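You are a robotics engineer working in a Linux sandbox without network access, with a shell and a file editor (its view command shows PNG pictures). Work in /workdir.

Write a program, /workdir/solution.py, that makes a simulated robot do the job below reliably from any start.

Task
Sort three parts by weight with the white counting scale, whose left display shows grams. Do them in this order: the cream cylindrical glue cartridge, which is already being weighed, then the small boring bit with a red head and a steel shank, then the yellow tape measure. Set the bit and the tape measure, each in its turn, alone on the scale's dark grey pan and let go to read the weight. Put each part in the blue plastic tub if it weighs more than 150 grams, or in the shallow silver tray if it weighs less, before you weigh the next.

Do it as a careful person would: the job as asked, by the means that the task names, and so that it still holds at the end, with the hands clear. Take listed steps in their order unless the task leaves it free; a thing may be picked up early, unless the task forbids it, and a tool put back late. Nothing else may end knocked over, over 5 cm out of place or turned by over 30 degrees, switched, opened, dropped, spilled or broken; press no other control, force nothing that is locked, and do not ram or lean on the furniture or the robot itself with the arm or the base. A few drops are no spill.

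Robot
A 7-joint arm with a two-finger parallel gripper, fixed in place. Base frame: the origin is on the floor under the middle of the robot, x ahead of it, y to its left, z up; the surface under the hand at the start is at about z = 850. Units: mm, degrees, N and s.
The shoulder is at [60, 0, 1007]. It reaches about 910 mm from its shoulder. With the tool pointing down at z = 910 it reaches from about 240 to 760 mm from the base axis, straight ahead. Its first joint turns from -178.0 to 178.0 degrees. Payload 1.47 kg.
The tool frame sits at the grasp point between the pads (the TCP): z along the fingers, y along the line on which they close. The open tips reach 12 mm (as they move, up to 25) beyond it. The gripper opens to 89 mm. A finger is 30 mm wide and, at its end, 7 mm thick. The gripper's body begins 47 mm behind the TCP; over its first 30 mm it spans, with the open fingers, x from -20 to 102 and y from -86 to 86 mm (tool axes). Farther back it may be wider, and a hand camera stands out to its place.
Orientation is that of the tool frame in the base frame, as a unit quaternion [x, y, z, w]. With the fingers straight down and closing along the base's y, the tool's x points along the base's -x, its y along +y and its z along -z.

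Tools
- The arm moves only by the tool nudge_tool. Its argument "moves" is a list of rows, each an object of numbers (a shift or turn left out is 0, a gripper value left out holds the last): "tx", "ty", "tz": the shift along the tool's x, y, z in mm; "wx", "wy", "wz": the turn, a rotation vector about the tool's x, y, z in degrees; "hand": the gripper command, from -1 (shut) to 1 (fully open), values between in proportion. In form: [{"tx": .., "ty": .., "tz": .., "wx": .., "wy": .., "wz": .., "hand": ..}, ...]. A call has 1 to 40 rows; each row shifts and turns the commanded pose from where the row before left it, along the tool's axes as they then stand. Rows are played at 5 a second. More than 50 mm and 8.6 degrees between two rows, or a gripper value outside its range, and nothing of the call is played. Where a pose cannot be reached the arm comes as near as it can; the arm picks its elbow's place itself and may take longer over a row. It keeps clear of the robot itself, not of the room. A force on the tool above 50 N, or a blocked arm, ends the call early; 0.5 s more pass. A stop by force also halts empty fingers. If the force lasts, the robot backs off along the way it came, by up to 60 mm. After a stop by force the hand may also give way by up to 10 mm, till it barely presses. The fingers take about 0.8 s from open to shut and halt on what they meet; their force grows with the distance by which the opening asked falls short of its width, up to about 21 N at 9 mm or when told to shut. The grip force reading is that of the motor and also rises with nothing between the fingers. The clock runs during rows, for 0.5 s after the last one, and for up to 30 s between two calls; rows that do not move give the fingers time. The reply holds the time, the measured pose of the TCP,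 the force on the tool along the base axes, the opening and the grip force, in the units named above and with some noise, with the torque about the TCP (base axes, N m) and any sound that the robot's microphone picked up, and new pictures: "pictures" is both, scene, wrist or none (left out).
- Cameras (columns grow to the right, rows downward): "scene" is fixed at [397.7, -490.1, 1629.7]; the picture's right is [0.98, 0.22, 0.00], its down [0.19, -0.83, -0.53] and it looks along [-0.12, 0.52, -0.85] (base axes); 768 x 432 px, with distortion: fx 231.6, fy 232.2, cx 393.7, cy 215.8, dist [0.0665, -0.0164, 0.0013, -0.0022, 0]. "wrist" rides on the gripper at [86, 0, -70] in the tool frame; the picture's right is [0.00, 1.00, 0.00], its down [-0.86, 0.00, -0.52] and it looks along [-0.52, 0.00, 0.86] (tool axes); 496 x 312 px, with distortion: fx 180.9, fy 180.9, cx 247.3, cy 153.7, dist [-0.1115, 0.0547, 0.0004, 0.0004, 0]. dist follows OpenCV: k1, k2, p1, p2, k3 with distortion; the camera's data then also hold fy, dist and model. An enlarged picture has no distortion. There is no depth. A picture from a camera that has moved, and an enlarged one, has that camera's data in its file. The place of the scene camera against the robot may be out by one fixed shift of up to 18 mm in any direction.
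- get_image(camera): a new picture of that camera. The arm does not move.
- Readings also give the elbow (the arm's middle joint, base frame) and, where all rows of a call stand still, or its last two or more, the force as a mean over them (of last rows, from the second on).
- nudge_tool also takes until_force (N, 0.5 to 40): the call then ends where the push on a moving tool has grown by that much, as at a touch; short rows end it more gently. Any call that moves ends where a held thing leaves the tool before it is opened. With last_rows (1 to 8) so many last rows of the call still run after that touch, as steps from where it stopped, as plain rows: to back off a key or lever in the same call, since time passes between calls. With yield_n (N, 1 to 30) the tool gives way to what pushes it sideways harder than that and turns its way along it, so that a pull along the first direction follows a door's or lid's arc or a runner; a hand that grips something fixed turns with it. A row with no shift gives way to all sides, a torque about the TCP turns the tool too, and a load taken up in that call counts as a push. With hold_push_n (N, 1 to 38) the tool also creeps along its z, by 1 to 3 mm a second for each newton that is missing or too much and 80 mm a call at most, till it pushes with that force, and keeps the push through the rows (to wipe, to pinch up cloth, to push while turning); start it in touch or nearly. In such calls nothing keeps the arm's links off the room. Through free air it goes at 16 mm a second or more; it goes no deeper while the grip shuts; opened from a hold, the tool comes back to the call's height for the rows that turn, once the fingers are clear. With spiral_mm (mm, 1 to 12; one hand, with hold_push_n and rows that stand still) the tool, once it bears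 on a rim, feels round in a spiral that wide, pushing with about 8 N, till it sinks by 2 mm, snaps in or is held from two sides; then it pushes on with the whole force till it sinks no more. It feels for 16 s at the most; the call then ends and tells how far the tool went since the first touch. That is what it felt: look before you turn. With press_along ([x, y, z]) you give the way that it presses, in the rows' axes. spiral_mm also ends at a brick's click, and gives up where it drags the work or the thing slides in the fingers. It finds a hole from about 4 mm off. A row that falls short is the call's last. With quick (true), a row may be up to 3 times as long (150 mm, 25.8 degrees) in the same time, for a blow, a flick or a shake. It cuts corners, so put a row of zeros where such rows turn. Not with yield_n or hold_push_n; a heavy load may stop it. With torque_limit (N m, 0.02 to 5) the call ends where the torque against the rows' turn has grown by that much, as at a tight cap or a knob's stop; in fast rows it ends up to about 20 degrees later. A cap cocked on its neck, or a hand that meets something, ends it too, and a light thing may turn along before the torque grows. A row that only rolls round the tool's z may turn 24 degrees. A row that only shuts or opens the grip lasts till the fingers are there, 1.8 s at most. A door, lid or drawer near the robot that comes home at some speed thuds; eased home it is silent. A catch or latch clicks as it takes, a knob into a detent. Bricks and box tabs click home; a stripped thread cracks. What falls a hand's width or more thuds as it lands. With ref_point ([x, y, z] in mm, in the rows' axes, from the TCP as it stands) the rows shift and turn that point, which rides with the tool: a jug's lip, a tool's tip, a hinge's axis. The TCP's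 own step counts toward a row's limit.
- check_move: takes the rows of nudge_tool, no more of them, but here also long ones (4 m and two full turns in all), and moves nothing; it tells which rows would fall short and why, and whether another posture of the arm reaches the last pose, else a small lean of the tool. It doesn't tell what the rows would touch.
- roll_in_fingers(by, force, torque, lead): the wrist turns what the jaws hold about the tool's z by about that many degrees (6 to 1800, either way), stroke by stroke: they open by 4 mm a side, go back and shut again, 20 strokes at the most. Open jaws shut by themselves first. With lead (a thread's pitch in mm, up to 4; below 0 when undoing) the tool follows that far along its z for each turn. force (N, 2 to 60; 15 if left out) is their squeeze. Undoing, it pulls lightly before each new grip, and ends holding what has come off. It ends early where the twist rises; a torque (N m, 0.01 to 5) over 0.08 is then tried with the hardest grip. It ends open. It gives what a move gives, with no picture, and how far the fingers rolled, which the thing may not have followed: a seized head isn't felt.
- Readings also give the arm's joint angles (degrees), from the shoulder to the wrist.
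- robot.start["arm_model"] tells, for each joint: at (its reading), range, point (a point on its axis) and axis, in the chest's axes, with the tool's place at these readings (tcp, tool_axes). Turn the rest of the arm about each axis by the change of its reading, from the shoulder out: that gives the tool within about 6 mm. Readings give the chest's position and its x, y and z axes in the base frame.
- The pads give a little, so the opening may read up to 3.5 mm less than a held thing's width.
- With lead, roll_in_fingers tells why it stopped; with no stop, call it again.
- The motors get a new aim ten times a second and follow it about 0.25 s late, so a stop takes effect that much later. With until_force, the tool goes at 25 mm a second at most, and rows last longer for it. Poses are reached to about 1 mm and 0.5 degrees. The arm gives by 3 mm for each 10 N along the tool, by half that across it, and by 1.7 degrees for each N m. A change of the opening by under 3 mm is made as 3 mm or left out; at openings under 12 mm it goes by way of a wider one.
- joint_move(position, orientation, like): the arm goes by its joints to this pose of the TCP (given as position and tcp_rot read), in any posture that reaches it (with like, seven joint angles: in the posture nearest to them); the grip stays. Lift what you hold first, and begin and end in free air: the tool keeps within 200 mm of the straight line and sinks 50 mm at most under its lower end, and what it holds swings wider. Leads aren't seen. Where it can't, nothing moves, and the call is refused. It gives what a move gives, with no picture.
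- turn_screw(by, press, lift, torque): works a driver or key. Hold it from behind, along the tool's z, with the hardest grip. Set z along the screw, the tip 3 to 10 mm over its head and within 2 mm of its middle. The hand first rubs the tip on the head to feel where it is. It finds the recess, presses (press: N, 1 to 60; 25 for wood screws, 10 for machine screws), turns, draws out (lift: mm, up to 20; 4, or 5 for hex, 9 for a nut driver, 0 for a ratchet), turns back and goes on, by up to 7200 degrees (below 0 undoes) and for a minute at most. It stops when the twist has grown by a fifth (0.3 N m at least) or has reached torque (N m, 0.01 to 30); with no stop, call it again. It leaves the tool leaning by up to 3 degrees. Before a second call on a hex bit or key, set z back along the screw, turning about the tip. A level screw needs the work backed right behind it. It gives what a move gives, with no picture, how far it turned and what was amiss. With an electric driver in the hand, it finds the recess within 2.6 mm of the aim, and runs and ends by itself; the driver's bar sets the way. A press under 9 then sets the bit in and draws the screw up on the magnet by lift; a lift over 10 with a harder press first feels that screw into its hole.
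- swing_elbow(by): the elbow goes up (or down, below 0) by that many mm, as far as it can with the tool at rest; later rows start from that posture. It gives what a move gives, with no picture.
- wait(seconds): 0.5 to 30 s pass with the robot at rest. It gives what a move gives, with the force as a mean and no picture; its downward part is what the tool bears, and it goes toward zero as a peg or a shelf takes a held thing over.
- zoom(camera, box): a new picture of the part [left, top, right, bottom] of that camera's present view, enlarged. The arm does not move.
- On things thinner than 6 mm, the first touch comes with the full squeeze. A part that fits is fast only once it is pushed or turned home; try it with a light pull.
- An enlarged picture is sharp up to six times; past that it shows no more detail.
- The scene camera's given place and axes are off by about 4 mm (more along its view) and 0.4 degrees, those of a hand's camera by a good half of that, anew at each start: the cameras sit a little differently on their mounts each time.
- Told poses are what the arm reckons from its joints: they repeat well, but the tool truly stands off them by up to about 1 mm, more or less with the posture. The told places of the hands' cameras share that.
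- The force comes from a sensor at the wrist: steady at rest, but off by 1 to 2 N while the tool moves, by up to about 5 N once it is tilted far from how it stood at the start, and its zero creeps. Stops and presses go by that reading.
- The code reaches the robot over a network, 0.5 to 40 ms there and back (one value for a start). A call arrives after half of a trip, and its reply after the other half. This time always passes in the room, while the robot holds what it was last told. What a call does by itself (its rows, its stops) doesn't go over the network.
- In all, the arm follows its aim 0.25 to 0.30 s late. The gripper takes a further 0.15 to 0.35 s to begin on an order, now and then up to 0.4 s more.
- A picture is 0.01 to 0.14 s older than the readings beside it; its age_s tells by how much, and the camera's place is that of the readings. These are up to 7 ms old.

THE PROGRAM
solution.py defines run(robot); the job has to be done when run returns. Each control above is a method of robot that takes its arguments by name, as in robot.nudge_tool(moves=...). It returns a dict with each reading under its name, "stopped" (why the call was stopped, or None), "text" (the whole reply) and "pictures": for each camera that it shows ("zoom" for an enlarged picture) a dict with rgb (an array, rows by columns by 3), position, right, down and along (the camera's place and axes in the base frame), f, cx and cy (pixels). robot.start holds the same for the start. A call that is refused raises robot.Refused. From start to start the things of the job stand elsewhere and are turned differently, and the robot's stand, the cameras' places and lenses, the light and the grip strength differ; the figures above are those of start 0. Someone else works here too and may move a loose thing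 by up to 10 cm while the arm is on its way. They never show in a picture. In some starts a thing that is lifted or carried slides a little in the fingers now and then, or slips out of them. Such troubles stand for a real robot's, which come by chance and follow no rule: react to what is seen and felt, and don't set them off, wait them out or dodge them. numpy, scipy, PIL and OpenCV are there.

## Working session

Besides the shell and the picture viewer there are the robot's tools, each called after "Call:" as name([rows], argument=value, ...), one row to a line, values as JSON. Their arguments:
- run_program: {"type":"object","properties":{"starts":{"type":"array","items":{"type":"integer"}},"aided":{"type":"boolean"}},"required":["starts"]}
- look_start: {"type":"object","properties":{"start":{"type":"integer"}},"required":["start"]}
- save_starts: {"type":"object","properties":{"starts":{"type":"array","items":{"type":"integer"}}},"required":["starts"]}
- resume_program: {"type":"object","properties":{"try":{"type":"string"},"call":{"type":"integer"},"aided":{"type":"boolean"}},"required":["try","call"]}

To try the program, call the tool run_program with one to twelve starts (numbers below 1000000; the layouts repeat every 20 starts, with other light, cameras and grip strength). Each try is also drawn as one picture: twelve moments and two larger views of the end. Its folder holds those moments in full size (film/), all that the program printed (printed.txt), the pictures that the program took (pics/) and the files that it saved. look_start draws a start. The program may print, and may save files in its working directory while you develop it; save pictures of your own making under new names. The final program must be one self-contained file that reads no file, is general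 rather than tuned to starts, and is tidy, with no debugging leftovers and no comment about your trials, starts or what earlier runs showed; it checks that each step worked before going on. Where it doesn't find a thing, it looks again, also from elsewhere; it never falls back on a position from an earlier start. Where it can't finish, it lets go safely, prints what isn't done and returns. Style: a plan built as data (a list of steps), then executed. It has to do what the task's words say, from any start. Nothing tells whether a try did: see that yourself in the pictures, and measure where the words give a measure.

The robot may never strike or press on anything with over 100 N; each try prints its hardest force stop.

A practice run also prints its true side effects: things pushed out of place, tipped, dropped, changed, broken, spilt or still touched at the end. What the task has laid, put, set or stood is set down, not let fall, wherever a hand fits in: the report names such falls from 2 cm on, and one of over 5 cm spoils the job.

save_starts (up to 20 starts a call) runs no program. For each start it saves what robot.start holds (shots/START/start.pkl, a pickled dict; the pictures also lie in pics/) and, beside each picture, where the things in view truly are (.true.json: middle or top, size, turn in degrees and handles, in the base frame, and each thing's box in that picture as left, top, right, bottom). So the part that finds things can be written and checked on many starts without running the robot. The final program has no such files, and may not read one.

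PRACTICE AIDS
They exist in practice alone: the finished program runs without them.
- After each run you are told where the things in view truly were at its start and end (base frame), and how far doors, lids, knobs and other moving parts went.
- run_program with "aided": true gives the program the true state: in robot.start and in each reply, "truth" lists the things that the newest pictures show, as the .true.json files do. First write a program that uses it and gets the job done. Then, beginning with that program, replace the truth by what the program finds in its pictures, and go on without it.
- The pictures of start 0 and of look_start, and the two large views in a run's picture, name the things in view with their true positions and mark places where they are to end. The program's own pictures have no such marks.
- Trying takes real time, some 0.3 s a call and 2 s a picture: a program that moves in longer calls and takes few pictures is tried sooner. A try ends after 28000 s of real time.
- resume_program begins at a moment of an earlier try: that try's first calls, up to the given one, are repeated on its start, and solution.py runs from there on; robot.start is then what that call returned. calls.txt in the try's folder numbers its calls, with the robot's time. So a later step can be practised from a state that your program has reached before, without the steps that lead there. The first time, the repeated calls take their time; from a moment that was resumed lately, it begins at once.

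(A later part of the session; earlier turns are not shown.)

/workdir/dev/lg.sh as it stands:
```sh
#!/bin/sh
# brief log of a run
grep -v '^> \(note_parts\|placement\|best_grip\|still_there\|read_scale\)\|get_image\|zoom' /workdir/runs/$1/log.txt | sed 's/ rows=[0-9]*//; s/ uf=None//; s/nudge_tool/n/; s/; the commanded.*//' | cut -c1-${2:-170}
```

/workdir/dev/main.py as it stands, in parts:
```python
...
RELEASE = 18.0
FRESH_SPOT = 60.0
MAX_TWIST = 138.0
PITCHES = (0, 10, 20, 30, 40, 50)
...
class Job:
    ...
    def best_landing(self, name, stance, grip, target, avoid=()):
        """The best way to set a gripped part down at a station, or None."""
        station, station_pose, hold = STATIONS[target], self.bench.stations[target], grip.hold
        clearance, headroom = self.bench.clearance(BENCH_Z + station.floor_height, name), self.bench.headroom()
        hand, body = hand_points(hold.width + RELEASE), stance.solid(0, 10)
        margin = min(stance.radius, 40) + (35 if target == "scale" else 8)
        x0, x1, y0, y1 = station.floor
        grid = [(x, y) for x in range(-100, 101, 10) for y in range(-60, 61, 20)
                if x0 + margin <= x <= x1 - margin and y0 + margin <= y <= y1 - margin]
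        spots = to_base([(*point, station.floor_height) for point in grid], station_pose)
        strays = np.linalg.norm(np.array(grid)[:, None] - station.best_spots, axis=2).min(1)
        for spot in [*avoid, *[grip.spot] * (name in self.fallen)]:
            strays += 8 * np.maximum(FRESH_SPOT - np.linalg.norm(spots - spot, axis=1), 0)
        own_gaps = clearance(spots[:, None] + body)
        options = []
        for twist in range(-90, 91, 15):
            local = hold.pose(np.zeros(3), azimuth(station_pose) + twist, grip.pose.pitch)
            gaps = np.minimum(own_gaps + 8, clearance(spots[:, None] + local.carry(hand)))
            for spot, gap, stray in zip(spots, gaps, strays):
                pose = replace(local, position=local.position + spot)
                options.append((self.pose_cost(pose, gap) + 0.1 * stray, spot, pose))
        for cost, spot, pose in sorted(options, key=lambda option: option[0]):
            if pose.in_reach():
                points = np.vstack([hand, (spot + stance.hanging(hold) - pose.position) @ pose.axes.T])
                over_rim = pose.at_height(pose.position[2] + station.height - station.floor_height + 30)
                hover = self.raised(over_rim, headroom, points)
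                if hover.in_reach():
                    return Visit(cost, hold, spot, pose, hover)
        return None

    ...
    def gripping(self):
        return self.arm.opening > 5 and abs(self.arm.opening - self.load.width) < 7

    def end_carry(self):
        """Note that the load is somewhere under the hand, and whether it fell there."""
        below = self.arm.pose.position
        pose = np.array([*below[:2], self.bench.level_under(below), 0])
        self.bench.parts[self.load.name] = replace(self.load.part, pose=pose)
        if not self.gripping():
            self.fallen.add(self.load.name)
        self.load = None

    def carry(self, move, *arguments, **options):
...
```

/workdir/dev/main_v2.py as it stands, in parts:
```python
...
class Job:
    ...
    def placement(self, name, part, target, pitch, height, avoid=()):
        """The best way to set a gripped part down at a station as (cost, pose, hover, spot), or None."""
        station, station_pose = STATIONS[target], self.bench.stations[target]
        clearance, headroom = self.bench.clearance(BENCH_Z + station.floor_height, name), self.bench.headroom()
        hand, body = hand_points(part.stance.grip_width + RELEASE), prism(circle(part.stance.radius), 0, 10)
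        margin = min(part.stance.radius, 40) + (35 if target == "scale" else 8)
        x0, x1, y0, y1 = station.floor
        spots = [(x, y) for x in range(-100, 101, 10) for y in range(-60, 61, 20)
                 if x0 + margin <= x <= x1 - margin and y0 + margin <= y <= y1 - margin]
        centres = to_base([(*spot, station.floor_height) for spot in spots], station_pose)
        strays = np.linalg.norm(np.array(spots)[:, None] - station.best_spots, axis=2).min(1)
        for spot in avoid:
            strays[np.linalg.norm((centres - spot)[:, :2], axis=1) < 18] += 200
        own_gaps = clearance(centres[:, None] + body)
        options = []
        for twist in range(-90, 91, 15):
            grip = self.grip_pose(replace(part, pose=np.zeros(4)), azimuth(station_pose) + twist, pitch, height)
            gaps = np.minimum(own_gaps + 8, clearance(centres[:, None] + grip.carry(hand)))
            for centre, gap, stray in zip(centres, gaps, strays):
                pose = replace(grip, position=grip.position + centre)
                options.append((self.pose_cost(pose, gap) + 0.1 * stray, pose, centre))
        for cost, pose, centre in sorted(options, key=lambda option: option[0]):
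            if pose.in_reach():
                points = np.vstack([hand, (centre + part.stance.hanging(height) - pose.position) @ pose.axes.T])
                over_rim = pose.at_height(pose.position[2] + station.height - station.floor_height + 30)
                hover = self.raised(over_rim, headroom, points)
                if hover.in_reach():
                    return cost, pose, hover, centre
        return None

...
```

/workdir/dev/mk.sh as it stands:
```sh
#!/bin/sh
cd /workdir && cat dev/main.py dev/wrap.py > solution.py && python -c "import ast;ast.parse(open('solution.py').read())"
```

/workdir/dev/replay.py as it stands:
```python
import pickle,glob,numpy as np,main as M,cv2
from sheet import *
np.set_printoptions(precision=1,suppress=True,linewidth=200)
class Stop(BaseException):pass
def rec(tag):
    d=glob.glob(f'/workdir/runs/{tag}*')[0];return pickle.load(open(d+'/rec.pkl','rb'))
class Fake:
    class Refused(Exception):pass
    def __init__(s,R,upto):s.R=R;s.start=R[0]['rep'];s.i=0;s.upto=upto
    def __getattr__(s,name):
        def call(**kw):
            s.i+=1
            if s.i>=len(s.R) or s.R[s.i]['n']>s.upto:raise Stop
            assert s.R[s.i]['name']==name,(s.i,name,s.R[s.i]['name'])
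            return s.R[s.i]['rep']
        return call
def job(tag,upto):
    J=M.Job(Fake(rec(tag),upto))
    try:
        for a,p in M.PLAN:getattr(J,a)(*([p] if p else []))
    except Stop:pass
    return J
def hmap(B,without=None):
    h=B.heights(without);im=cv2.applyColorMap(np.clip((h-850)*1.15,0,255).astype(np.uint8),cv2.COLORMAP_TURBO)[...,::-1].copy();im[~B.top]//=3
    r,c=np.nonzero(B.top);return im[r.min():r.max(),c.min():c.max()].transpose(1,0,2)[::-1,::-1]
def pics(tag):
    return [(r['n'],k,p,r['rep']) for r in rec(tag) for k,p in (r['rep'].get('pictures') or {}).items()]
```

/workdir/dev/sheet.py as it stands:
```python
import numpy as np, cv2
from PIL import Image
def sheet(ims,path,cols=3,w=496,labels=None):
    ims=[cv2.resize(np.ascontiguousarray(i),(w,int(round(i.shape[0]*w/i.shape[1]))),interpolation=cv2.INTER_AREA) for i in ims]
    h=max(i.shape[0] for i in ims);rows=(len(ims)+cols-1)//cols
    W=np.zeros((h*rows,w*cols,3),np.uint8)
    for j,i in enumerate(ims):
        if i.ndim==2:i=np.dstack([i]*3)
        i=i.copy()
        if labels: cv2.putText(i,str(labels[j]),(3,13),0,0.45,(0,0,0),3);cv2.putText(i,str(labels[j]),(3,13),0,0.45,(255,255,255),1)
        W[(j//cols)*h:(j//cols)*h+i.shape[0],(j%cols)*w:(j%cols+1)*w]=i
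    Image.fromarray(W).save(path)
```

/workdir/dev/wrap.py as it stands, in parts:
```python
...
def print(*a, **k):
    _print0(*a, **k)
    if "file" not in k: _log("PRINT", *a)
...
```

```bash
cd /workdir/dev; python3 - <<'E'
s=open('main.py').read()
def rep(a,b,n=1):
    global s
    assert s.count(a)==n,(a,s.count(a))
    s=s.replace(a,b)
rep('''        for spot in [*avoid, *[grip.spot] * (name in self.fallen)]:
            strays += 8 * np.maximum(FRESH_SPOT - np.linalg.norm(spots - spot, axis=1), 0)
''','''        for spot in avoid:
            strays += 8 * np.maximum(stance.radius + 20 - np.linalg.norm(spots - spot, axis=1), 0)
''')
rep('FRESH_SPOT = 60.0\n','')
rep('''        if not self.gripping():
            self.fallen.add(self.load.name)
''','''        if not self.gripping():
            print(f"the {self.load.name} fell out of the fingers")
            self.fallen.add(self.load.name)
''')
open('main.py','w').write(s)
E
sh mk.sh; sh lg.sh 016_start78 150 | grep -n -B8 -A6 "held thing left" | head -80
```

```text
54-< best_grip c5.0 h38/62 p10 tw-10 yaw-26 hover959
55-   #43 n t=71.7 p=[ 717.3 -189.5  959.5] w=88.7 F=[ 0.4 -0.2 -0.5] j=[-1, 38, -22, 70, 13, 64, 4]  
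56-< seen v1 glue s0 [ 718.5 -189.1  854.     0. ] m0.65
57-> pick glue cartridge
58-   #45 n t=72.5 p=[ 717.3 -189.6  959.4] w=88.7 F=[ 0.2 -0.1 -0.5] j=[-1, 38, -22, 70, 13, 64, 4]  
59-   #46 n t=74.1 p=[ 718.5 -189.9  959.6] w=88.7 F=[ 0.5 -0.3 -0.6] j=[-2, 38, -22, 70, 13, 64, 4]  
60-   #47 n uf=5 t=77.5 p=[ 717.1 -189.2  892.5] w=88.7 F=[ 0.6  0.1 -0.3] j=[-1, 41, -20, 76, 14, 56, 3]  
61-   #48 n t=79.4 p=[ 716.9 -189.7  892.5] w=61.2 F=[ 0.3 -0.2 -0.4] j=[0, 41, -23, 76, 16, 56, 2]  
62:   #49 n t=81.4 p=[ 718.5 -189.1  959.2] w=10.4 F=[ 0.4 -0.2 -0.3] j=[-1, 39, -23, 69, 14, 65, 3] stopped in row 7: the held thing left the tool
63:PRINT trying again: stopped in row 7: the held thing left the tool
64-> recover 
65-   #50 n t=82.8 p=[ 718.4 -189.2  959. ] w=28.4 F=[ 0.2 -0.3 -0.6] j=[-1, 39, -23, 69, 14, 65, 3]  
66-   #51 n t=84.4 p=[ 718.4 -189.1  959. ] w=28.4 F=[ 0.2 -0.3 -0.6] j=[-1, 39, -23, 69, 14, 65, 3]  
67-   #52 n t=86.2 p=[ 718.4 -189.2  959. ] w=88.7 F=[ 0.2 -0.3 -0.5] j=[-1, 39, -23, 69, 14, 65, 3]  
68-   #53 wait t=88.2 p=[ 718.4 -189.2  959. ] w=88.7 F=[ 0.2 -0.3 -0.6] j=[-1, 39, -23, 69, 14, 65, 3]  
69-> inspect tub
--
208-< best_grip c0.5 h18/65 p0 tw26 yaw355 hover929
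209-   #154 n t=275.3 p=[ 417.5 -213.2  929.6] w=88.4 F=[ 0.5  0.1 -0.5] j=[4, -9, -34, 132, -6, 56, -21]  
210-< seen v1 tape s0 [ 418.2 -214.6  850.    85.4] m0.96
211-> pick tape measure
212-   #156 n t=276.2 p=[ 417.4 -213.1  929.6] w=88.4 F=[ 0.4  0.1 -0.4] j=[4, -9, -34, 132, -6, 56, -21]  
213-   #157 n t=277.8 p=[ 418.1 -214.4  929.7] w=88.4 F=[ 0.3  0.2 -0.2] j=[4, -9, -34, 132, -7, 56, -20]  
214-   #158 n uf=5 t=280.7 p=[ 417.7 -214.4  870.9] w=88.4 F=[ 0.5  0.  -0.3] j=[4, -2, -35, 136, -2, 46, -25]  
215-   #159 n t=282.7 p=[ 417.7 -214.2  871. ] w=66.8 F=[ 0.7  0.  -0.3] j=[4, -2, -35, 136, -2, 46, -24]  
216:   #160 n t=284.2 p=[ 418.6 -214.7  929.4] w=52.0 F=[ 0.3  0.2 -0.4] j=[4, -9, -34, 131, -6, 56, -21] stopped in row 7: the held thing left the tool
217:PRINT trying again: stopped in row 7: the held thing left the tool
218-> recover 
219-   #161 n t=285.8 p=[ 418.6 -214.8  929.5] w=70.4 F=[ 0.6  0.2 -0.3] j=[4, -9, -34, 131, -6, 56, -21]  
220-   #162 n t=287.4 p=[ 418.6 -214.8  929.5] w=70.4 F=[ 0.5  0.2 -0.2] j=[4, -9, -34, 131, -6, 56, -21]  
221-   #163 n t=288.5 p=[ 418.6 -214.8  929.5] w=88.7 F=[ 0.5  0.2 -0.2] j=[4, -9, -34, 131, -6, 56, -21]  
222-   #164 wait t=290.5 p=[ 418.6 -214.8  929.5] w=88.7 F=[ 0.5  0.2 -0.2] j=[4, -9, -34, 131, -6, 56, -21]  
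223-> locate tape measure
```

Call:
run_program(starts=[80,81,82,83,84,85,86,87,88,89])

```text
start 80: the program ran to its end; ended at 308 s after 165 calls; force stops 0; side effects: none; picture: runs/017_start80/film.png
truly, at the start (base frame, mm): glue cartridge middle [548.0, 31.0, 966.0], turned -31.0 degrees; picking tub middle [620.0, -230.0, 885.0], turned 180.0 degrees; hinge boring bit middle [592.0, 295.0, 881.0], turned -16.0 degrees; scale pan top [640.0, 50.0, 936.0], turned -90.0 degrees; drip tray middle [512.0, -503.0, 870.0], turned -47.0 degrees; tape measure middle [348.0, -255.0, 867.0], turned 153.0 degrees; piece weight dial middle [388.0, -50.0, 895.0], turned to -0.0 degrees (shut -60.0, open 60.0); tare button middle [440.0, 140.0, 944.0], slid to -0.0 (shut 0.0, open 4.0)
truly, at the end (base frame, mm): glue cartridge middle [570.0, -229.0, 884.0], turned -56.0 degrees; picking tub middle [620.0, -230.0, 885.0], turned 180.0 degrees; hinge boring bit middle [513.0, -503.0, 885.0], turned -102.0 degrees; scale pan top [640.0, 50.0, 936.0], turned -90.0 degrees; drip tray middle [512.0, -503.0, 870.0], turned -46.0 degrees; tape measure middle [659.0, -229.0, 871.0], turned 142.0 degrees; piece weight dial middle [388.0, -50.0, 895.0], turned to -0.0 degrees (shut -60.0, open 60.0); scale pan middle [640.0, 50.0, 930.0], slid to -0.0 (shut -2.0, open 8.0); tare button middle [440.0, 140.0, 944.0], slid to -0.0 (shut 0.0, open 4.0); counting scale middle [600.0, 50.0, 894.0], turned -90.0 degrees
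truly, parts that move: piece weight dial turns from -60 (shut) to 60 (open) degrees: -0 at the start, -0 to -0 on the way, -0 at the end; tare button slides from 0 (shut) to 4 (open) mm: -0 at the start, -0 to -0 on the way, -0 at the end; scale pan slides from -2 (shut) to 8 (open) mm: 0.2 at the start, -0 to 0.2 on the way, -0 at the end; print button slides from 0 (shut) to 4 (open) mm: -0 at the start, -0 to -0 on the way, -0 at the end; printer lid turns from 0 (shut) to 95 (open) degrees: -0 at the start, -0 to -0 on the way, -0 at the end; gauge plunger slides from 0 (shut) to 45 (open) mm: -0 at the start, -0 to -0 on the way, -0 at the end
glue cartridge: 197 g, for the tub
boring bit: 90 g, for the tray
tape measure: 200 g, for the tub

start 81: the program ran to its end; ended at 289 s after 158 calls; force stops 0; side effects: none; picture: runs/017_start81/film.png
truly, at the start (base frame, mm): glue cartridge middle [599.0, 107.0, 966.0], turned 4.0 degrees; picking tub middle [640.0, -190.0, 885.0], turned 87.0 degrees; hinge boring bit middle [400.0, 518.0, 881.0], turned -43.0 degrees; scale pan top [690.0, 100.0, 936.0], turned -90.0 degrees; drip tray middle [545.0, -500.0, 870.0], turned -63.0 degrees; tape measure middle [368.0, -339.0, 867.0], turned -87.0 degrees
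truly, at the end (base frame, mm): glue cartridge middle [637.0, -237.0, 884.0], turned -73.0 degrees; picking tub middle [640.0, -190.0, 885.0], turned 87.0 degrees; hinge boring bit middle [534.0, -473.0, 885.0], turned -149.0 degrees; scale pan top [690.0, 100.0, 936.0], turned -90.0 degrees; drip tray middle [545.0, -500.0, 870.0], turned -63.0 degrees; tape measure middle [642.0, -146.0, 871.0], turned 40.0 degrees; piece weight dial middle [438.0, 0.0, 895.0], turned to -0.0 degrees (shut -60.0, open 60.0)
truly, parts that move: piece weight dial turns from -60 (shut) to 60 (open) degrees: -0 at the start, -0 to -0 on the way, -0 at the end; tare button slides from 0 (shut) to 4 (open) mm: -0 at the start, -0 to -0 on the way, -0 at the end; scale pan slides from -2 (shut) to 8 (open) mm: 0.2 at the start, -0 to 0.3 on the way, -0 at the end; print button slides from 0 (shut) to 4 (open) mm: -0 at the start, -0 to -0 on the way, -0 at the end; printer lid turns from 0 (shut) to 95 (open) degrees: -0 at the start, -0 to -0 on the way, -0 at the end
glue cartridge: 197 g, for the tub
boring bit: 90 g, for the tray
tape measure: 200 g, for the tub

start 82: the program ran to its end; ended at 277 s after 153 calls; force stops 0; side effects: none; picture: runs/017_start82/film.png
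truly, at the start (base frame, mm): glue cartridge middle [622.0, 12.0, 966.0], turned 63.0 degrees; picking tub middle [628.0, -222.0, 885.0], turned -164.0 degrees; hinge boring bit middle [407.0, 106.0, 881.0], turned 121.0 degrees; scale pan top [690.0, 100.0, 936.0], turned -90.0 degrees; drip tray middle [622.0, -503.0, 870.0], turned 54.0 degrees; tape measure middle [397.0, -243.0, 867.0], turned -148.0 degrees; piece weight dial middle [438.0, 0.0, 895.0], turned to -0.0 degrees (shut -60.0, open 60.0); tare button middle [490.0, 190.0, 944.0], slid to -0.0 (shut 0.0, open 4.0); counting scale middle [650.0, 100.0, 894.0], turned -90.0 degrees
truly, at the end (base frame, mm): glue cartridge middle [581.0, -238.0, 884.0], turned 56.0 degrees; picking tub middle [628.0, -222.0, 885.0], turned -164.0 degrees; hinge boring bit middle [623.0, -505.0, 885.0], turned 82.0 degrees; scale pan top [690.0, 100.0, 936.0], turned -90.0 degrees; drip tray middle [622.0, -503.0, 870.0], turned 54.0 degrees; tape measure middle [668.0, -212.0, 871.0], turned 158.0 degrees; piece weight dial middle [438.0, 0.0, 895.0], turned to -0.0 degrees (shut -60.0, open 60.0)
truly, parts that move: piece weight dial turns from -60 (shut) to 60 (open) degrees: -0 at the start, -0 to -0 on the way, -0 at the end; tare button slides from 0 (shut) to 4 (open) mm: -0 at the start, -0 to -0 on the way, -0 at the end; scale pan slides from -2 (shut) to 8 (open) mm: 0.2 at the start, -0 to 0.3 on the way, -0 at the end; print button slides from 0 (shut) to 4 (open) mm: -0 at the start, -0 to -0 on the way, -0 at the end; repair wax stick drawer slides from 0 (shut) to 440 (open) mm: 0 at the start, 0 to 0 on the way, 0 at the end; third bottom right small parts cabinet drawer slides from 0 (shut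) to 125 (open) mm: 0 at the start, 0 to 0 on the way, 0 at the end; third bottom third small parts cabinet drawer slides from 0 (shut) to 125 (open) mm: 0 at the start, 0 to 0 on the way, 0 at the end; printer lid turns from 0 (shut) to 95 (open) degrees: -0 at the start, -0 to -0 on the way, -0 at the end
glue cartridge: 198 g, for the tub
boring bit: 90 g, for the tray
tape measure: 200 g, for the tub

start 83: the program ran to its end; ended at 334 s after 190 calls; force stops 0; side effects: none; picture: runs/017_start83/film.png
truly, at the start (base frame, mm): glue cartridge middle [692.0, 232.0, 966.0], turned -167.0 degrees; picking tub middle [720.0, -130.0, 885.0], turned 180.0 degrees; hinge boring bit middle [469.0, 433.0, 881.0], turned -89.0 degrees; scale pan top [740.0, 150.0, 936.0], turned -90.0 degrees; drip tray middle [607.0, -365.0, 870.0], turned -152.0 degrees; tape measure middle [435.0, -50.0, 867.0], turned 85.0 degrees; tare button middle [540.0, 240.0, 944.0], slid to -0.0 (shut 0.0, open 4.0)
truly, at the end (base frame, mm): glue cartridge middle [670.0, -128.0, 884.0], turned 158.0 degrees; picking tub middle [720.0, -130.0, 885.0], turned 180.0 degrees; hinge boring bit middle [608.0, -365.0, 885.0], turned -179.0 degrees; scale pan top [740.0, 150.0, 936.0], turned -90.0 degrees; drip tray middle [607.0, -365.0, 870.0], turned -152.0 degrees; tape measure middle [760.0, -127.0, 871.0], turned 47.0 degrees; piece weight dial middle [488.0, 50.0, 895.0], turned to -0.0 degrees (shut -60.0, open 60.0)
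truly, parts that move: tare button slides from 0 (shut) to 4 (open) mm: -0 at the start, -0 to -0 on the way, -0 at the end; piece weight dial turns from -60 (shut) to 60 (open) degrees: -0 at the start, -0 to -0 on the way, -0 at the end; scale pan slides from -2 (shut) to 8 (open) mm: 0.2 at the start, -0 to 0.2 on the way, -0 at the end; print button slides from 0 (shut) to 4 (open) mm: -0 at the start, -0 to -0 on the way, -0 at the end; printer lid turns from 0 (shut) to 95 (open) degrees: -0 at the start, -0 to -0 on the way, -0 at the end; repair wax stick drawer slides from 0 (shut) to 440 (open) mm: 0 at the start, 0 to 0 on the way, 0 at the end; third bottom right small parts cabinet drawer slides from 0 (shut) to 125 (open) mm: 0 at the start, 0 to 0 on the way, 0 at the end
glue cartridge: 197 g, for the tub
boring bit: 90 g, for the tray
the boring bit fell out of the fingers
trying again: stopped in row 7: the held thing left the tool; the commanded pose is now the measured one
the tape measure fell out of the fingers
trying again: stopped in row 7: the held thing left the tool; the commanded pose is now the measured one
the tape measure fell out of the fingers
trying again: stopped in row 5: the held thing left the tool; the commanded pose is now the measured one
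tape measure: 200 g, for the tub

start 84: the program ran to its end; ended at 296 s after 157 calls; force stops 0; side effects: none; picture: runs/017_start84/film.png
truly, at the start (base frame, mm): glue cartridge middle [660.0, 63.0, 966.0], turned -50.0 degrees; picking tub middle [670.0, -230.0, 885.0], turned -180.0 degrees; hinge boring bit middle [459.0, 223.0, 881.0], turned 100.0 degrees; drip tray middle [437.0, -649.0, 870.0], turned -129.0 degrees; tape measure middle [382.0, -308.0, 867.0], turned 118.0 degrees; piece weight dial middle [438.0, -50.0, 895.0], turned to -0.0 degrees (shut -60.0, open 60.0); tare button middle [490.0, 140.0, 944.0], slid to -0.0 (shut 0.0, open 4.0)
truly, at the end (base frame, mm): glue cartridge middle [620.0, -229.0, 884.0], turned -76.0 degrees; picking tub middle [670.0, -230.0, 885.0], turned -180.0 degrees; hinge boring bit middle [436.0, -653.0, 885.0], turned -53.0 degrees; scale pan top [690.0, 50.0, 936.0], turned -90.0 degrees; drip tray middle [437.0, -649.0, 870.0], turned -129.0 degrees; tape measure middle [720.0, -231.0, 871.0], turned 144.0 degrees; piece weight dial middle [438.0, -50.0, 895.0], turned to -0.0 degrees (shut -60.0, open 60.0); tare button middle [490.0, 140.0, 944.0], slid to -0.0 (shut 0.0, open 4.0); scale pan middle [690.0, 50.0, 930.0], slid to -0.0 (shut -2.0, open 8.0); counting scale middle [650.0, 50.0, 894.0], turned -90.0 degrees
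truly, parts that move: piece weight dial turns from -60 (shut) to 60 (open) degrees: -0 at the start, -0 to -0 on the way, -0 at the end; tare button slides from 0 (shut) to 4 (open) mm: -0 at the start, -0 to -0 on the way, -0 at the end; scale pan slides from -2 (shut) to 8 (open) mm: 0.2 at the start, -0 to 0.2 on the way, -0 at the end; print button slides from 0 (shut) to 4 (open) mm: -0 at the start, -0 to -0 on the way, -0 at the end; printer lid turns from 0 (shut) to 95 (open) degrees: -0 at the start, -0 to -0 on the way, -0 at the end; repair wax stick drawer slides from 0 (shut) to 440 (open) mm: 0 at the start, 0 to 0 on the way, 0 at the end; third bottom right small parts cabinet drawer slides from 0 (shut) to 125 (open) mm: 0 at the start, 0 to 0 on the way, 0 at the end; third bottom third small parts cabinet drawer slides from 0 (shut) to 125 (open) mm: 0 at the start, 0 to 0 on the way, 0 at the end
glue cartridge: 197 g, for the tub
boring bit: 90 g, for the tray
tape measure: 200 g, for the tub

start 85: the program ran to its end; ended at 349 s after 197 calls; force stops 0; side effects: none; picture: runs/017_start85/film.png
truly, at the start (base frame, mm): glue cartridge middle [543.0, 112.0, 966.0], turned -134.0 degrees; picking tub middle [620.0, -130.0, 885.0], turned -180.0 degrees; hinge boring bit middle [429.0, 454.0, 881.0], turned -177.0 degrees; scale pan top [640.0, 150.0, 936.0], turned -90.0 degrees; drip tray middle [526.0, -430.0, 870.0], turned 50.0 degrees; tape measure middle [337.0, -1.0, 867.0], turned -58.0 degrees; piece weight dial middle [388.0, 50.0, 895.0], turned to -0.0 degrees (shut -60.0, open 60.0); tare button middle [440.0, 240.0, 944.0], slid to -0.0 (shut 0.0, open 4.0); scale pan middle [640.0, 150.0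, 930.0], slid to 0.2 (shut -2.0, open 8.0); counting scale middle [600.0, 150.0, 894.0], turned -90.0 degrees
truly, at the end (base frame, mm): glue cartridge middle [570.0, -130.0, 884.0], turned -175.0 degrees; picking tub middle [620.0, -130.0, 885.0], turned -180.0 degrees; hinge boring bit middle [527.0, -430.0, 885.0], turned 78.0 degrees; scale pan top [640.0, 150.0, 936.0], turned -90.0 degrees; drip tray middle [526.0, -430.0, 870.0], turned 50.0 degrees; tape measure middle [597.0, 150.0, 953.0], turned -122.0 degrees; piece weight dial middle [388.0, 50.0, 895.0], turned to -0.0 degrees (shut -60.0, open 60.0); tare button middle [440.0, 240.0, 944.0], slid to -0.0 (shut 0.0, open 4.0); scale pan middle [640.0, 150.0, 930.0], slid to 0.2 (shut -2.0, open 8.0); counting scale middle [600.0, 150.0, 894.0], turned -90.0 degrees
truly, parts that move: piece weight dial turns from -60 (shut) to 60 (open) degrees: -0 at the start, -0 to -0 on the way, -0 at the end; tare button slides from 0 (shut) to 4 (open) mm: -0 at the start, -0 to -0 on the way, -0 at the end; scale pan slides from -2 (shut) to 8 (open) mm: 0.2 at the start, -0 to 0.2 on the way, 0.2 at the end; print button slides from 0 (shut) to 4 (open) mm: -0 at the start, -0 to -0 on the way, -0 at the end; printer lid turns from 0 (shut) to 95 (open) degrees: -0 at the start, -0 to -0 on the way, -0 at the end; third bottom right small parts cabinet drawer slides from 0 (shut) to 125 (open) mm: 0 at the start, 0 to 0 on the way, 0 at the end; gauge plunger slides from 0 (shut) to 45 (open) mm: -0 at the start, -0 to -0 on the way, -0 at the end; third bottom third small parts cabinet drawer slides from 0 (shut) to 125 (open) mm: 0 at the start, 0 to 0 on the way, 0 at the end
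glue cartridge: 197 g, for the tub
boring bit: 90 g, for the tray
tape measure: 200 g, for the tub
trying again: the arm fell short
trying again: the arm fell short
trying again: the arm fell short
trying again: the arm fell short
trying again: the arm fell short
trying again: the arm fell short
trying again: the arm fell short
trying again: the arm fell short
stopped: too many failed attempts
not done: sort tape measure, confirm

start 86: the program ran to its end; ended at 279 s after 156 calls; force stops 0; side effects: none; picture: runs/017_start86/film.png
truly, at the start (base frame, mm): glue cartridge middle [741.0, 191.0, 966.0], turned -136.0 degrees; picking tub middle [674.0, -165.0, 885.0], turned 12.0 degrees; hinge boring bit middle [492.0, 523.0, 881.0], turned -44.0 degrees; scale pan top [740.0, 150.0, 936.0], turned -90.0 degrees; drip tray middle [570.0, -503.0, 870.0], turned 171.0 degrees; tape measure middle [464.0, -320.0, 867.0], turned 27.0 degrees; piece weight dial middle [488.0, 50.0, 895.0], turned to -0.0 degrees (shut -60.0, open 60.0); tare button middle [540.0, 240.0, 944.0], slid to -0.0 (shut 0.0, open 4.0)
truly, at the end (base frame, mm): glue cartridge middle [626.0, -174.0, 884.0], turned -166.0 degrees; picking tub middle [674.0, -165.0, 885.0], turned 12.0 degrees; hinge boring bit middle [570.0, -502.0, 885.0], turned -152.0 degrees; scale pan top [740.0, 150.0, 936.0], turned -90.0 degrees; drip tray middle [570.0, -503.0, 870.0], turned 171.0 degrees; tape measure middle [714.0, -154.0, 871.0], turned 58.0 degrees; piece weight dial middle [488.0, 50.0, 895.0], turned to -0.0 degrees (shut -60.0, open 60.0)
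truly, parts that move: piece weight dial turns from -60 (shut) to 60 (open) degrees: -0 at the start, -0 to -0 on the way, -0 at the end; tare button slides from 0 (shut) to 4 (open) mm: -0 at the start, -0 to -0 on the way, -0 at the end; scale pan slides from -2 (shut) to 8 (open) mm: 0.2 at the start, -0 to 0.2 on the way, -0 at the end; print button slides from 0 (shut) to 4 (open) mm: -0 at the start, -0 to -0 on the way, -0 at the end; printer lid turns from 0 (shut) to 95 (open) degrees: -0 at the start, -0 to -0 on the way, -0 at the end; third bottom third small parts cabinet drawer slides from 0 (shut) to 125 (open) mm: 0 at the start, 0 to 0 on the way, 0 at the end; third bottom second small parts cabinet drawer slides from 0 (shut) to 125 (open) mm: 0 at the start, 0 to 0 on the way, 0 at the end; gauge plunger slides from 0 (shut) to 45 (open) mm: -0 at the start, -0 to -0 on the way, -0 at the end
glue cartridge: 197 g, for the tub
boring bit: 90 g, for the tray
tape measure: 200 g, for the tub

start 87: the program ran to its end; ended at 292 s after 162 calls; force stops 0; side effects: none; picture: runs/017_start87/film.png
truly, at the start (base frame, mm): glue cartridge middle [719.0, 187.0, 966.0], turned 71.0 degrees; picking tub middle [670.0, -180.0, 885.0], turned -180.0 degrees; hinge boring bit middle [414.0, 109.0, 881.0], turned -2.0 degrees; scale pan top [690.0, 100.0, 936.0], turned -90.0 degrees; drip tray middle [595.0, -451.0, 870.0], turned 85.0 degrees; tape measure middle [491.0, -113.0, 867.0], turned 0.0 degrees; piece weight dial middle [438.0, 0.0, 895.0], turned to -0.0 degrees (shut -60.0, open 60.0); tare button middle [490.0, 190.0, 944.0], slid to -0.0 (shut 0.0, open 4.0); counting scale middle [650.0, 100.0, 894.0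], turned -90.0 degrees; scale pan middle [690.0, 100.0, 930.0], slid to 0.2 (shut -2.0, open 8.0)
truly, at the end (base frame, mm): glue cartridge middle [720.0, -180.0, 884.0], turned 54.0 degrees; picking tub middle [670.0, -180.0, 885.0], turned -180.0 degrees; hinge boring bit middle [598.0, -412.0, 885.0], turned -39.0 degrees; scale pan top [690.0, 100.0, 936.0], turned -90.0 degrees; drip tray middle [595.0, -451.0, 870.0], turned 85.0 degrees; tape measure middle [621.0, -180.0, 871.0], turned -32.0 degrees; piece weight dial middle [438.0, 0.0, 895.0], turned to -0.0 degrees (shut -60.0, open 60.0); tare button middle [490.0, 190.0, 944.0], slid to -0.0 (shut 0.0, open 4.0); scale pan middle [690.0, 100.0, 930.0], slid to -0.0 (shut -2.0, open 8.0); counting scale middle [650.0, 100.0, 894.0], turned -90.0 degrees
truly, parts that move: piece weight dial turns from -60 (shut) to 60 (open) degrees: -0 at the start, -0 to -0 on the way, -0 at the end; tare button slides from 0 (shut) to 4 (open) mm: -0 at the start, -0 to -0 on the way, -0 at the end; scale pan slides from -2 (shut) to 8 (open) mm: 0.2 at the start, -0 to 0.2 on the way, -0 at the end; print button slides from 0 (shut) to 4 (open) mm: -0 at the start, -0 to -0 on the way, -0 at the end; printer lid turns from 0 (shut) to 95 (open) degrees: -0 at the start, -0 to -0 on the way, -0 at the end; third bottom second small parts cabinet drawer slides from 0 (shut) to 125 (open) mm: 0 at the start, 0 to 0 on the way, 0 at the end; repair wax stick drawer slides from 0 (shut) to 440 (open) mm: 0 at the start, 0 to 0 on the way, 0 at the end; third bottom right small parts cabinet drawer slides from 0 (shut) to 125 (open) mm: 0 at the start, 0 to 0 on the way, 0 at the end
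glue cartridge: 197 g, for the tub
boring bit: 90 g, for the tray
tape measure: 200 g, for the tub

start 88: the program ran to its end; ended at 338 s after 193 calls; force stops 0; side effects: none; picture: runs/017_start88/film.png
truly, at the start (base frame, mm): glue cartridge middle [786.0, 86.0, 966.0], turned 30.0 degrees; picking tub middle [670.0, -180.0, 885.0], turned -180.0 degrees; hinge boring bit middle [390.0, 424.0, 881.0], turned -119.0 degrees; scale pan top [690.0, 100.0, 936.0], turned -90.0 degrees; drip tray middle [598.0, -411.0, 870.0], turned -69.0 degrees; tape measure middle [471.0, -121.0, 867.0], turned -33.0 degrees; tare button middle [490.0, 190.0, 944.0], slid to -0.0 (shut 0.0, open 4.0); print button middle [604.0, 415.0, 931.0], slid to -0.0 (shut 0.0, open 4.0); piece weight dial middle [438.0, 0.0, 895.0], turned to -0.0 degrees (shut -60.0, open 60.0)
truly, at the end (base frame, mm): glue cartridge middle [721.0, -180.0, 884.0], turned 21.0 degrees; picking tub middle [670.0, -180.0, 885.0], turned -180.0 degrees; hinge boring bit middle [600.0, -412.0, 885.0], turned 143.0 degrees; scale pan top [690.0, 100.0, 936.0], turned -90.0 degrees; drip tray middle [598.0, -411.0, 870.0], turned -69.0 degrees; tape measure middle [622.0, -183.0, 871.0], turned -32.0 degrees; piece weight dial middle [438.0, 0.0, 895.0], turned to -0.0 degrees (shut -60.0, open 60.0); tare button middle [490.0, 190.0, 944.0], slid to -0.0 (shut 0.0, open 4.0); scale pan middle [690.0, 100.0, 930.0], slid to -0.0 (shut -2.0, open 8.0); counting scale middle [650.0, 100.0, 894.0], turned -90.0 degrees
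truly, parts that move: tare button slides from 0 (shut) to 4 (open) mm: -0 at the start, -0 to -0 on the way, -0 at the end; print button slides from 0 (shut) to 4 (open) mm: -0 at the start, -0 to -0 on the way, -0 at the end; piece weight dial turns from -60 (shut) to 60 (open) degrees: -0 at the start, -0 to -0 on the way, -0 at the end; scale pan slides from -2 (shut) to 8 (open) mm: 0.2 at the start, -0 to 0.2 on the way, -0 at the end; third bottom third small parts cabinet drawer slides from 0 (shut) to 125 (open) mm: 0 at the start, 0 to 0 on the way, 0 at the end; third bottom right small parts cabinet drawer slides from 0 (shut) to 125 (open) mm: 0 at the start, 0 to 0 on the way, 0 at the end; third bottom second small parts cabinet drawer slides from 0 (shut) to 125 (open) mm: 0 at the start, 0 to 0 on the way, 0 at the end; third bottom left small parts cabinet drawer slides from 0 (shut) to 125 (open) mm: 0 at the start, 0 to 0 on the way, 0 at the end
glue cartridge: 197 g, for the tub
the boring bit fell out of the fingers
trying again: stopped in row 6: the held thing left the tool; the commanded pose is now the measured one
the boring bit fell out of the fingers
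trying again: stopped in row 7: the held thing left the tool; the commanded pose is now the measured one
boring bit: 90 g, for the tray
the tape measure fell out of the fingers
trying again: stopped in row 8: the held thing left the tool; the commanded pose is now the measured one
tape measure: 200 g, for the tub

start 89: the program ran to its end; ended at 281 s after 153 calls; force stops 0; side effects: none; picture: runs/017_start89/film.png
truly, at the start (base frame, mm): glue cartridge middle [736.0, 19.0, 966.0], turned -152.0 degrees; picking tub middle [720.0, -180.0, 885.0], turned -180.0 degrees; hinge boring bit middle [410.0, 123.0, 881.0], turned -20.0 degrees; scale pan top [740.0, 100.0, 936.0], turned -90.0 degrees; drip tray middle [733.0, -473.0, 870.0], turned -5.0 degrees; tape measure middle [411.0, -53.0, 867.0], turned 14.0 degrees
truly, at the end (base frame, mm): glue cartridge middle [673.0, -182.0, 884.0], turned -169.0 degrees; picking tub middle [720.0, -180.0, 885.0], turned -180.0 degrees; hinge boring bit middle [704.0, -473.0, 885.0], turned -72.0 degrees; scale pan top [740.0, 100.0, 936.0], turned -90.0 degrees; drip tray middle [733.0, -473.0, 870.0], turned -5.0 degrees; tape measure middle [751.0, -181.0, 871.0], turned -17.0 degrees; piece weight dial middle [488.0, 0.0, 895.0], turned to -0.0 degrees (shut -60.0, open 60.0)
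truly, parts that move: piece weight dial turns from -60 (shut) to 60 (open) degrees: -0 at the start, -0 to -0 on the way, -0 at the end; tare button slides from 0 (shut) to 4 (open) mm: -0 at the start, -0 to -0 on the way, -0 at the end; scale pan slides from -2 (shut) to 8 (open) mm: 0.2 at the start, -0 to 0.2 on the way, -0 at the end; print button slides from 0 (shut) to 4 (open) mm: -0 at the start, -0 to -0 on the way, -0 at the end; printer lid turns from 0 (shut) to 95 (open) degrees: -0 at the start, -0 to -0 on the way, -0 at the end
glue cartridge: 197 g, for the tub
boring bit: 90 g, for the tray
tape measure: 200 g, for the tub
```

```bash
cd /workdir/dev; sh lg.sh 017_start85 190 | grep -n -B22 -A16 -m1 "fell short" ; python3 - <<'E'
from replay import *
R=rec('017_start85')
k=0
for r in R:
    t=r['rep'].get('text','')
    if 'short' in t or 'near' in t:
        print(r['n'],t[:900]);k+=1
        if k>2:break
E
```

```text
139-> lower 
140-   #110 n uf=2.5 t=225.2 p=[585.2 146.  962.5] w=68.9 F=[0.7 1.  0.9] j=[40, 4, -18, 121, 146, -8, -140] stopped in row 17: the force on the tool changed by as much as was asked
141-   #111 n t=226.6 p=[585.2 146.  962.5] w=87.1 F=[0.3 0.1 0.4] j=[40, 4, -18, 121, 145, -8, -140]  
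142-   #112 n t=228.7 p=[ 585.9  145.9 1014.1] w=87.1 F=[ 0.2 -0.   0.4] j=[2, 2, 15, 112, 174, -16, -174]  
143-   #113 n t=229.5 p=[ 585.8  145.9 1014. ] w=87.1 F=[ 0.3 -0.1  0.2] j=[2, 2, 15, 112, 174, -16, -174]  
144-> locate tape measure
145-   #114 n t=231.7 p=[ 534.   132.3 1062.6] w=87.1 F=[ 0.2 -0.2  0.2] j=[-19, 14, 44, 87, 165, -59, -168]  
146-< seen v1 tape s0 [595.3 150.5 936.  239.2] m0.99
147-   #116 n t=236.3 p=[ 277.8  285.  1021.3] w=87.1 F=[ 0.5 -0.1 -0. ] j=[16, 8, 41, 100, 175, -74, -42]  
148-   #119 wait t=237.5 p=[ 277.8  285.  1021.3] w=87.1 F=[ 0.7 -0.2 -0.1] j=[16, 8, 41, 100, 175, -74, -42]  
149-< read_scale 200
150-> locate tape measure
151-   #121 n t=241.8 p=[ 534.6  132.6 1064. ] w=87.1 F=[0.5 0.1 0.1] j=[-27, 16, 56, 87, 160, -59, -165]  
152-< seen v1 tape s0 [595.1 150.6 936.  238.8] m0.98
153-PRINT tape measure: 200 g, for the tub
154-> sort tape measure
155-> locate tape measure
156-   #123 n t=243.7 p=[ 533.9  134.2 1062.1] w=87.1 F=[ 0.4 -0.4  0.2] j=[-31, 18, 63, 87, 155, -60, -161]  
157-< seen v1 tape s0 [595.1 150.8 936.  238.7] m0.99
158-> approach tape measure tub
159-< best_grip c0.9 h18/65 p0 tw43 yaw419 hover1015
160-   #125 n t=246.8 p=[ 568.7  142.9 1033.9] w=87.1 F=[ 0.6 -0.1  0.1] j=[-15, 58, 88, 57, 118, -95, -175]  
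161:PRINT trying again: the arm fell short
162-> recover 
163-   #126 n t=247.5 p=[ 568.6  143.  1034.3] w=87.1 F=[ 0.4 -0.1  0. ] j=[-15, 57, 88, 57, 118, -95, -175]  
164-   #127 n t=249.1 p=[ 568.6  143.  1034.3] w=87.1 F=[ 0.4 -0.1  0.1] j=[-15, 57, 88, 57, 118, -95, -175]  
165-   #128 n t=249.8 p=[ 568.6  143.  1034.3] w=87.1 F=[ 0.4 -0.1  0.1] j=[-15, 57, 88, 57, 118, -95, -175]  
166-   #129 wait t=251.8 p=[ 568.6  143.  1034.3] w=87.1 F=[ 0.4 -0.1  0.1] j=[-15, 57, 88, 57, 118, -95, -175]  
167-> locate tape measure
168-   #130 swing_elbow t=252.7 p=[ 568.6  143.  1034.3] w=87.1 F=[0.5 0.1 0. ] j=[-15, 57, 88, 57, 118, -95, -175]  
169-   #131 n t=254.9 p=[ 534.1  134.4 1062.4] w=87.1 F=[ 0.2 -0.1  0.3] j=[-40, 40, 96, 91, 124, -74, -139]  
170-< seen v1 tape s0 [595.3 150.7 936.  239.4] m0.99
171-> approach tape measure tub
172-< best_grip c0.9 h18/65 p0 tw44 yaw419 hover1015
173-   #133 swing_elbow t=257.6 p=[ 534.9  133.6 1063.3] w=87.1 F=[ 0.6 -0.5  0.4] j=[-27, 17, 56, 86, 160, -60, -164]  
174-   #134 n t=259.4 p=[ 568.5  143.5 1034.8] w=87.1 F=[ 0.4 -0.1  0.4] j=[-15, 57, 88, 57, 119, -94, -176]  
175-PRINT trying again: the arm fell short
176-> recover 
177-   #135 n t=260.1 p=[ 568.3  143.7 1035. ] w=87.1 F=[ 0.4 -0.1  0.3] j=[-15, 57, 88, 57, 119, -94, -176]  
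125 time: 246.8
position: [568.7, 142.9, 1033.9]
tcp_rot: [0.934, 0.344, 0.088, -0.033]
wrist_force: [0.6, -0.1, 0.1]
ft_torque: [0.03, 0.09, 0.02]
grip_width: 87.1
finger_force: 0.0
joint angles: [-15.2, 57.5, 88.0, 57.0, 118.2, -94.7, -175.2]
elbow: [313.1, -14.0, 1162.7]
out of reach, approached as far as the arm can: row 6 (row 6: joint 6, 7 at its end (1 is at the shoulder); short by 11.0 mm and 7.0 degrees)
joints allow a turn about the tool's z of: [360.0, 0.0]
chest position: [0.1, -0.3, 1007.0]
chest axes: [[1.0, 0.0, 0.0], [0.0, 1.0, 0.0], [0.0, 0.0, 1.0]]
134 time: 259.4
position: [568.5, 143.5, 1034.8]
tcp_rot: [0.933, 0.347, 0.089, -0.033]
wrist_force: [0.4, -0.1, 0.4]
ft_torque: [0.03, 0.08, 0.02]
grip_width: 87.1
finger_force: 0.1
joint angles: [-15.1, 57.2, 87.6, 57.1, 118.6, -94.5, -175.6]
elbow: [312.9, -14.1, 1164.0]
out of reach, approached as far as the arm can: row 6 (row 6: joint 6, 7 at its end (1 is at the shoulder); short by 12.0 mm and 7.0 degrees)
joints allow a turn about the tool's z of: [360.0, 0.0]
chest position: [0.1, -0.3, 1007.0]
chest axes: [[1.0, 0.0, 0.0], [0.0, 1.0, 0.0], [0.0, 0.0, 1.0]]
143 time: 272.2
position: [569.4, 143.7, 1034.0]
tcp_rot: [0.935, 0.343, 0.087, -0.034]
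wrist_force: [0.4, -0.1, -0.3]
ft_torque: [0.04, 0.06, 0.02]
grip_width: 87.1
finger_force: 0.0
joint angles: [-14.7, 57.5, 87.6, 56.3, 118.3, -94.8, -175.4]
elbow: [313.0, -11.9, 1162.9]
out of reach, approached as far as the arm can: row 6 (row 6: joint 6, 7 at its end (1 is at the shoulder); short by 11.0 mm and 7.0 degrees)
joints allow a turn about the tool's z of: [360.0, 0.0]
chest position: [0.1, -0.3, 1007.0]
chest axes: [[1.0, -0.0001, 0.0], [0.0001, 1.0, 0.0], [0.0, 0.0, 1.0]]
```

```bash
cd /workdir/dev; sh lg.sh 017_start85 170 | sed -n 112,141p; python3 - <<'E'
from replay import *
import glob,re
R=rec('017_start85')
am=R[0]['rep']['arm_model']
print(am)
for d in sorted(glob.glob('/workdir/runs/01[2-7]*')):
    L=open(d+'/log.txt').read()
    J=np.array([eval(x) for x in re.findall(r'j=(\[.*?\])',L)])
    print(d.split('/')[-1],J.min(0),J.max(0))
E
```

```text
   #90 n t=183.4 p=[ 472.9 -380.  1118.8] w=88.9 F=[ 0.8 -0.1  0. ] j=[-4, -4, -38, 104, -3, 54, 2]  
> locate boring bit
   #92 n t=186.2 p=[ 478.5 -385.4  994.2] w=88.9 F=[ 0.5 -0.4  0.4] j=[-5, 3, -38, 119, 3, 34, -2]  
< seen v1 bori s0 [ 525.7 -428.9  853.     0. ] m0.98
> weigh tape measure
> locate tape measure
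   #94 n t=189.9 p=[313.8  -1.3 991. ] w=88.9 F=[ 0.5  0.  -0.1] j=[9, -51, -7, 154, -6, 72, 6]  
< seen v1 tape s0 [334.5   0.2 850.  305.8] m0.93
> approach tape measure scale
< best_grip c18.7 h18/65 p50 tw83 yaw441 hover969
> look_round 
   #96 n t=194.8 p=[ 246.5 -178.7 1047.8] w=88.9 F=[ 0.5 -0.   0. ] j=[-19, -72, -14, 158, -22, 70, 20]  
   #98 swing_elbow t=195.7 p=[ 246.6 -178.7 1047.8] w=88.9 F=[ 0.6  0.  -0.1] j=[-19, -72, -14, 158, -22, 70, 20]  
   #99 n t=199.5 p=[ 246.7  179.4 1047.6] w=88.9 F=[ 0.5 -0.1  0.3] j=[32, -71, 7, 159, 11, 66, -10]  
< best_grip c18.7 h18/65 p50 tw83 yaw441 hover969
   #101 n t=203.6 p=[333.2 -10.6 968.9] w=88.9 F=[ 0.3 -0.1 -0.1] j=[38, -72, -67, 153, -12, 69, -80]  
< seen v1 tape s0 [334.2  -1.5 850.  304. ] m0.95
> pick tape measure
   #103 n t=204.7 p=[333.2 -10.5 969. ] w=88.9 F=[ 0.2 -0.1 -0. ] j=[38, -72, -67, 153, -12, 69, -80]  
   #104 n t=206.2 p=[332.5 -12.2 968.4] w=88.9 F=[ 0.4 -0.2  0.1] j=[38, -72, -67, 153, -12, 69, -80]  
   #105 n uf=5 t=210.6 p=[332.  -11.9 876.9] w=88.9 F=[ 0.4 -0.2  0.2] j=[40, -67, -84, 158, -22, 58, -88]  
   #106 n t=212.5 p=[332.2 -12.3 876.9] w=68.9 F=[ 0.2 -0.3  0.3] j=[40, -67, -84, 158, -22, 58, -88]  
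   #107 n t=214.6 p=[332.8 -11.6 968.7] w=68.9 F=[ 0.3 -0.1 -1.8] j=[38, -72, -67, 153, -12, 69, -80]  
> place scale
< placement c0.0 p50 tw0 [584.5 146.2 963. ] hover1008
   #108 swing_elbow t=216.8 p=[332.1 -11.6 968.6] w=68.9 F=[ 0.3 -0.2 -1.8] j=[-22, -26, -15, 150, 38, 83, -130]  
   #109 n t=221.2 p=[ 585.3  144.3 1007.8] w=68.9 F=[ 0.7  0.1 -1.7] j=[-19, -7, 43, 138, 62, -4, -53]  
> lower 
   #110 n uf=2.5 t=225.2 p=[585.2 146.  962.5] w=68.9 F=[0.7 1.  0.9] j=[40, 4, -18, 121, 146, -8, -140] stopped in row 17: the force on the tool changed by as much as wa
   #111 n t=226.6 p=[585.2 146.  962.5] w=87.1 F=[0.3 0.1 0.4] j=[40, 4, -18, 121, 145, -8, -140]  
{'at': [85.99, -38.58, -37.42, 96.88, -24.38, 113.48, -135.15], 'range': [[-175.0, 175.0], [-116.0, 118.0], [-175.0, 175.0], [-3.0, 181.0], [-175.0, 175.0], [-95.0, 178.0], [-175.0, 175.0]], 'point': [[60.0, 0.0, 0.0], [60.0, 0.0, 0.0], [47.2, -182.3, 229.0], [81.3, -152.0, 255.0], [306.7, 27.1, 456.1], [306.7, 27.1, 456.1], [360.5, 80.8, 359.1]], 'axis': [[0.0, 0.0, 1.0], [-0.9975, 0.07, 0.0], [-0.0436, -0.6221, 0.7817], [-0.759, 0.5294, 0.379], [0.6502, 0.6472, 0.3981], [-0.7056, 0.7086, 0.0004], [-0.0005, 0.0, -1.0]], 'slides': [False, False, False, False, False, False, False], 'tcp': [360.4, 80.8, 209.3], 'tool_axes': [[-1.0, -0.0005, 0.0005], [-0.0005, 1.0, 0.0], [-0.0005, 0.0, -1.0]]}
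012_start44 [ -53  -42  -39   49  -25   33 -107] [ 38  52  38 156  32  85 126]
012_start45 [ -51  -72  -83   69  -24   -9 -133] [ 60  42  50 159 139  80 128]
012_start46 [-47 -44 -20  51 -13  30 -97] [ 53  47  30 144  30  90 132]
012_start47 [ -54  -44  -71   54  -22   -3 -109] [ 50  45  46 160  41  79 128]
012_start49 [ -52  -46  -10   47  -12   28 -111] [ 13  53  58 157  26  92 127]
012_start51 [-54 -57 -51  70 -26  31 -70] [ 65  39  36 160  30  84 127]
012_start52 [-56 -42 -49  49 -30   1 -98] [ 43  52  49 157  33  92 128]
012_start54 [-44 -48 -56  53 -27  32 -99] [ 64  51  43 154  32  86 132]
012_start55 [ -52  -44  -31   52  -12   32 -103] [ 46  47  45 150  30  85 127]
012_start56 [-53 -43 -23  49 -11  26 -97] [ 26  55  53 153  28  86 126]
012_start57 [-46 -45 -51  73 -24  32 -95] [ 41  43  41 152  33  82 127]
012_start58 [-42 -44 -38  49 -26  24 -99] [ 56  54  44 160  31  82 130]
013_start59 [-66 -43 -28  51 -36  25 -66] [ 46  53  67 152  30  88 131]
013_start60 [-55 -58 -71  65 -57  35 -74] [ 50  35  25 141  41  86 132]
013_start61 [-50 -44 -14  77 -24  26 -95] [ 47  34  36 142  31  79 120]
013_start62 [-51 -45 -38  60 -25  31 -96] [ 40  49  37 162  30  81 128]
013_start63 [ -50  -44  -44   48  -37    7 -107] [ 43  49  62 155  87  88 156]
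013_start64 [ -48  -54  -35   68  -52   16 -109] [ 57  29  38 153  87  85 128]
014_start59 [ -48  -74 -161   48 -116  -13 -109] [170  43  38 152  43  98 124]
014_start60 [ -55  -54  -81   54  -25    4 -124] [ 48  48  52 159  48  85 132]
014_start61 [-50 -44 -89  56 -28  13 -97] [ 82  45  36 155  34  90 131]
014_start62 [ -51  -52  -52   54  -22   30 -105] [ 59  51  45 162  29  84 126]
014_start64 [ -52  -54  -75   51  -56  -14 -148] [ 83  55  74 162  49 116 158]
015_start65 [-56 -72 -60  68 -98 -10 -93] [ 73  40  50 162  30  80 123]
015_start71 [-55 -58 -57  65 -27  31 -96] [ 69  42  41 160  30  84 128]
015_start78 [ -52  -44  -52   47   -9   25 -104] [ 45  57  45 160  37  81 133]
016_start65 [ -56  -72 -152   67  -96   -9 -146] [175  49  34 159 151  84 126]
016_start71 [-56 -58 -44  66 -22  30 -93] [ 51  39  41 160  30  83 126]
016_start78 [-52 -44 -36  45 -24 -15 -97] [ 47  61  40 159  46  86 132]
017_start80 [ -55  -55  -50   46  -27    1 -101] [ 52  52  35 151  56  88 129]
017_start81 [ -53  -43  -36   53  -27   30 -105] [ 49  48  45 154  30  84 126]
017_start82 [ -52  -44  -40   55  -16   31 -105] [ 46  50  45 160  29  81 126]
017_start83 [ -46  -44  -15   47  -21   32 -103] [ 40  49  58 153  31  93 132]
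017_start84 [ -51  -43  -38   57  -19   32 -108] [ 42  51  38 156  30  84 125]
017_start85 [ -82  -72  -84   56  -22  -95 -176] [ 62  58 131 159 175  83 123]
017_start86 [ -62  -44   -5   46  -32   28 -100] [ 40  49  60 144  31  92 127]
017_start87 [ -49  -45  -72   48  -18   -3 -110] [ 46  49  46 162  32  86 126]
017_start88 [ -41  -44  -60   45  -18   30 -100] [ 47  50  46 159  30  86 134]
017_start89 [ -50  -46  -13   51  -14   27 -114] [ 40  52  57 157  30  90 126]
```

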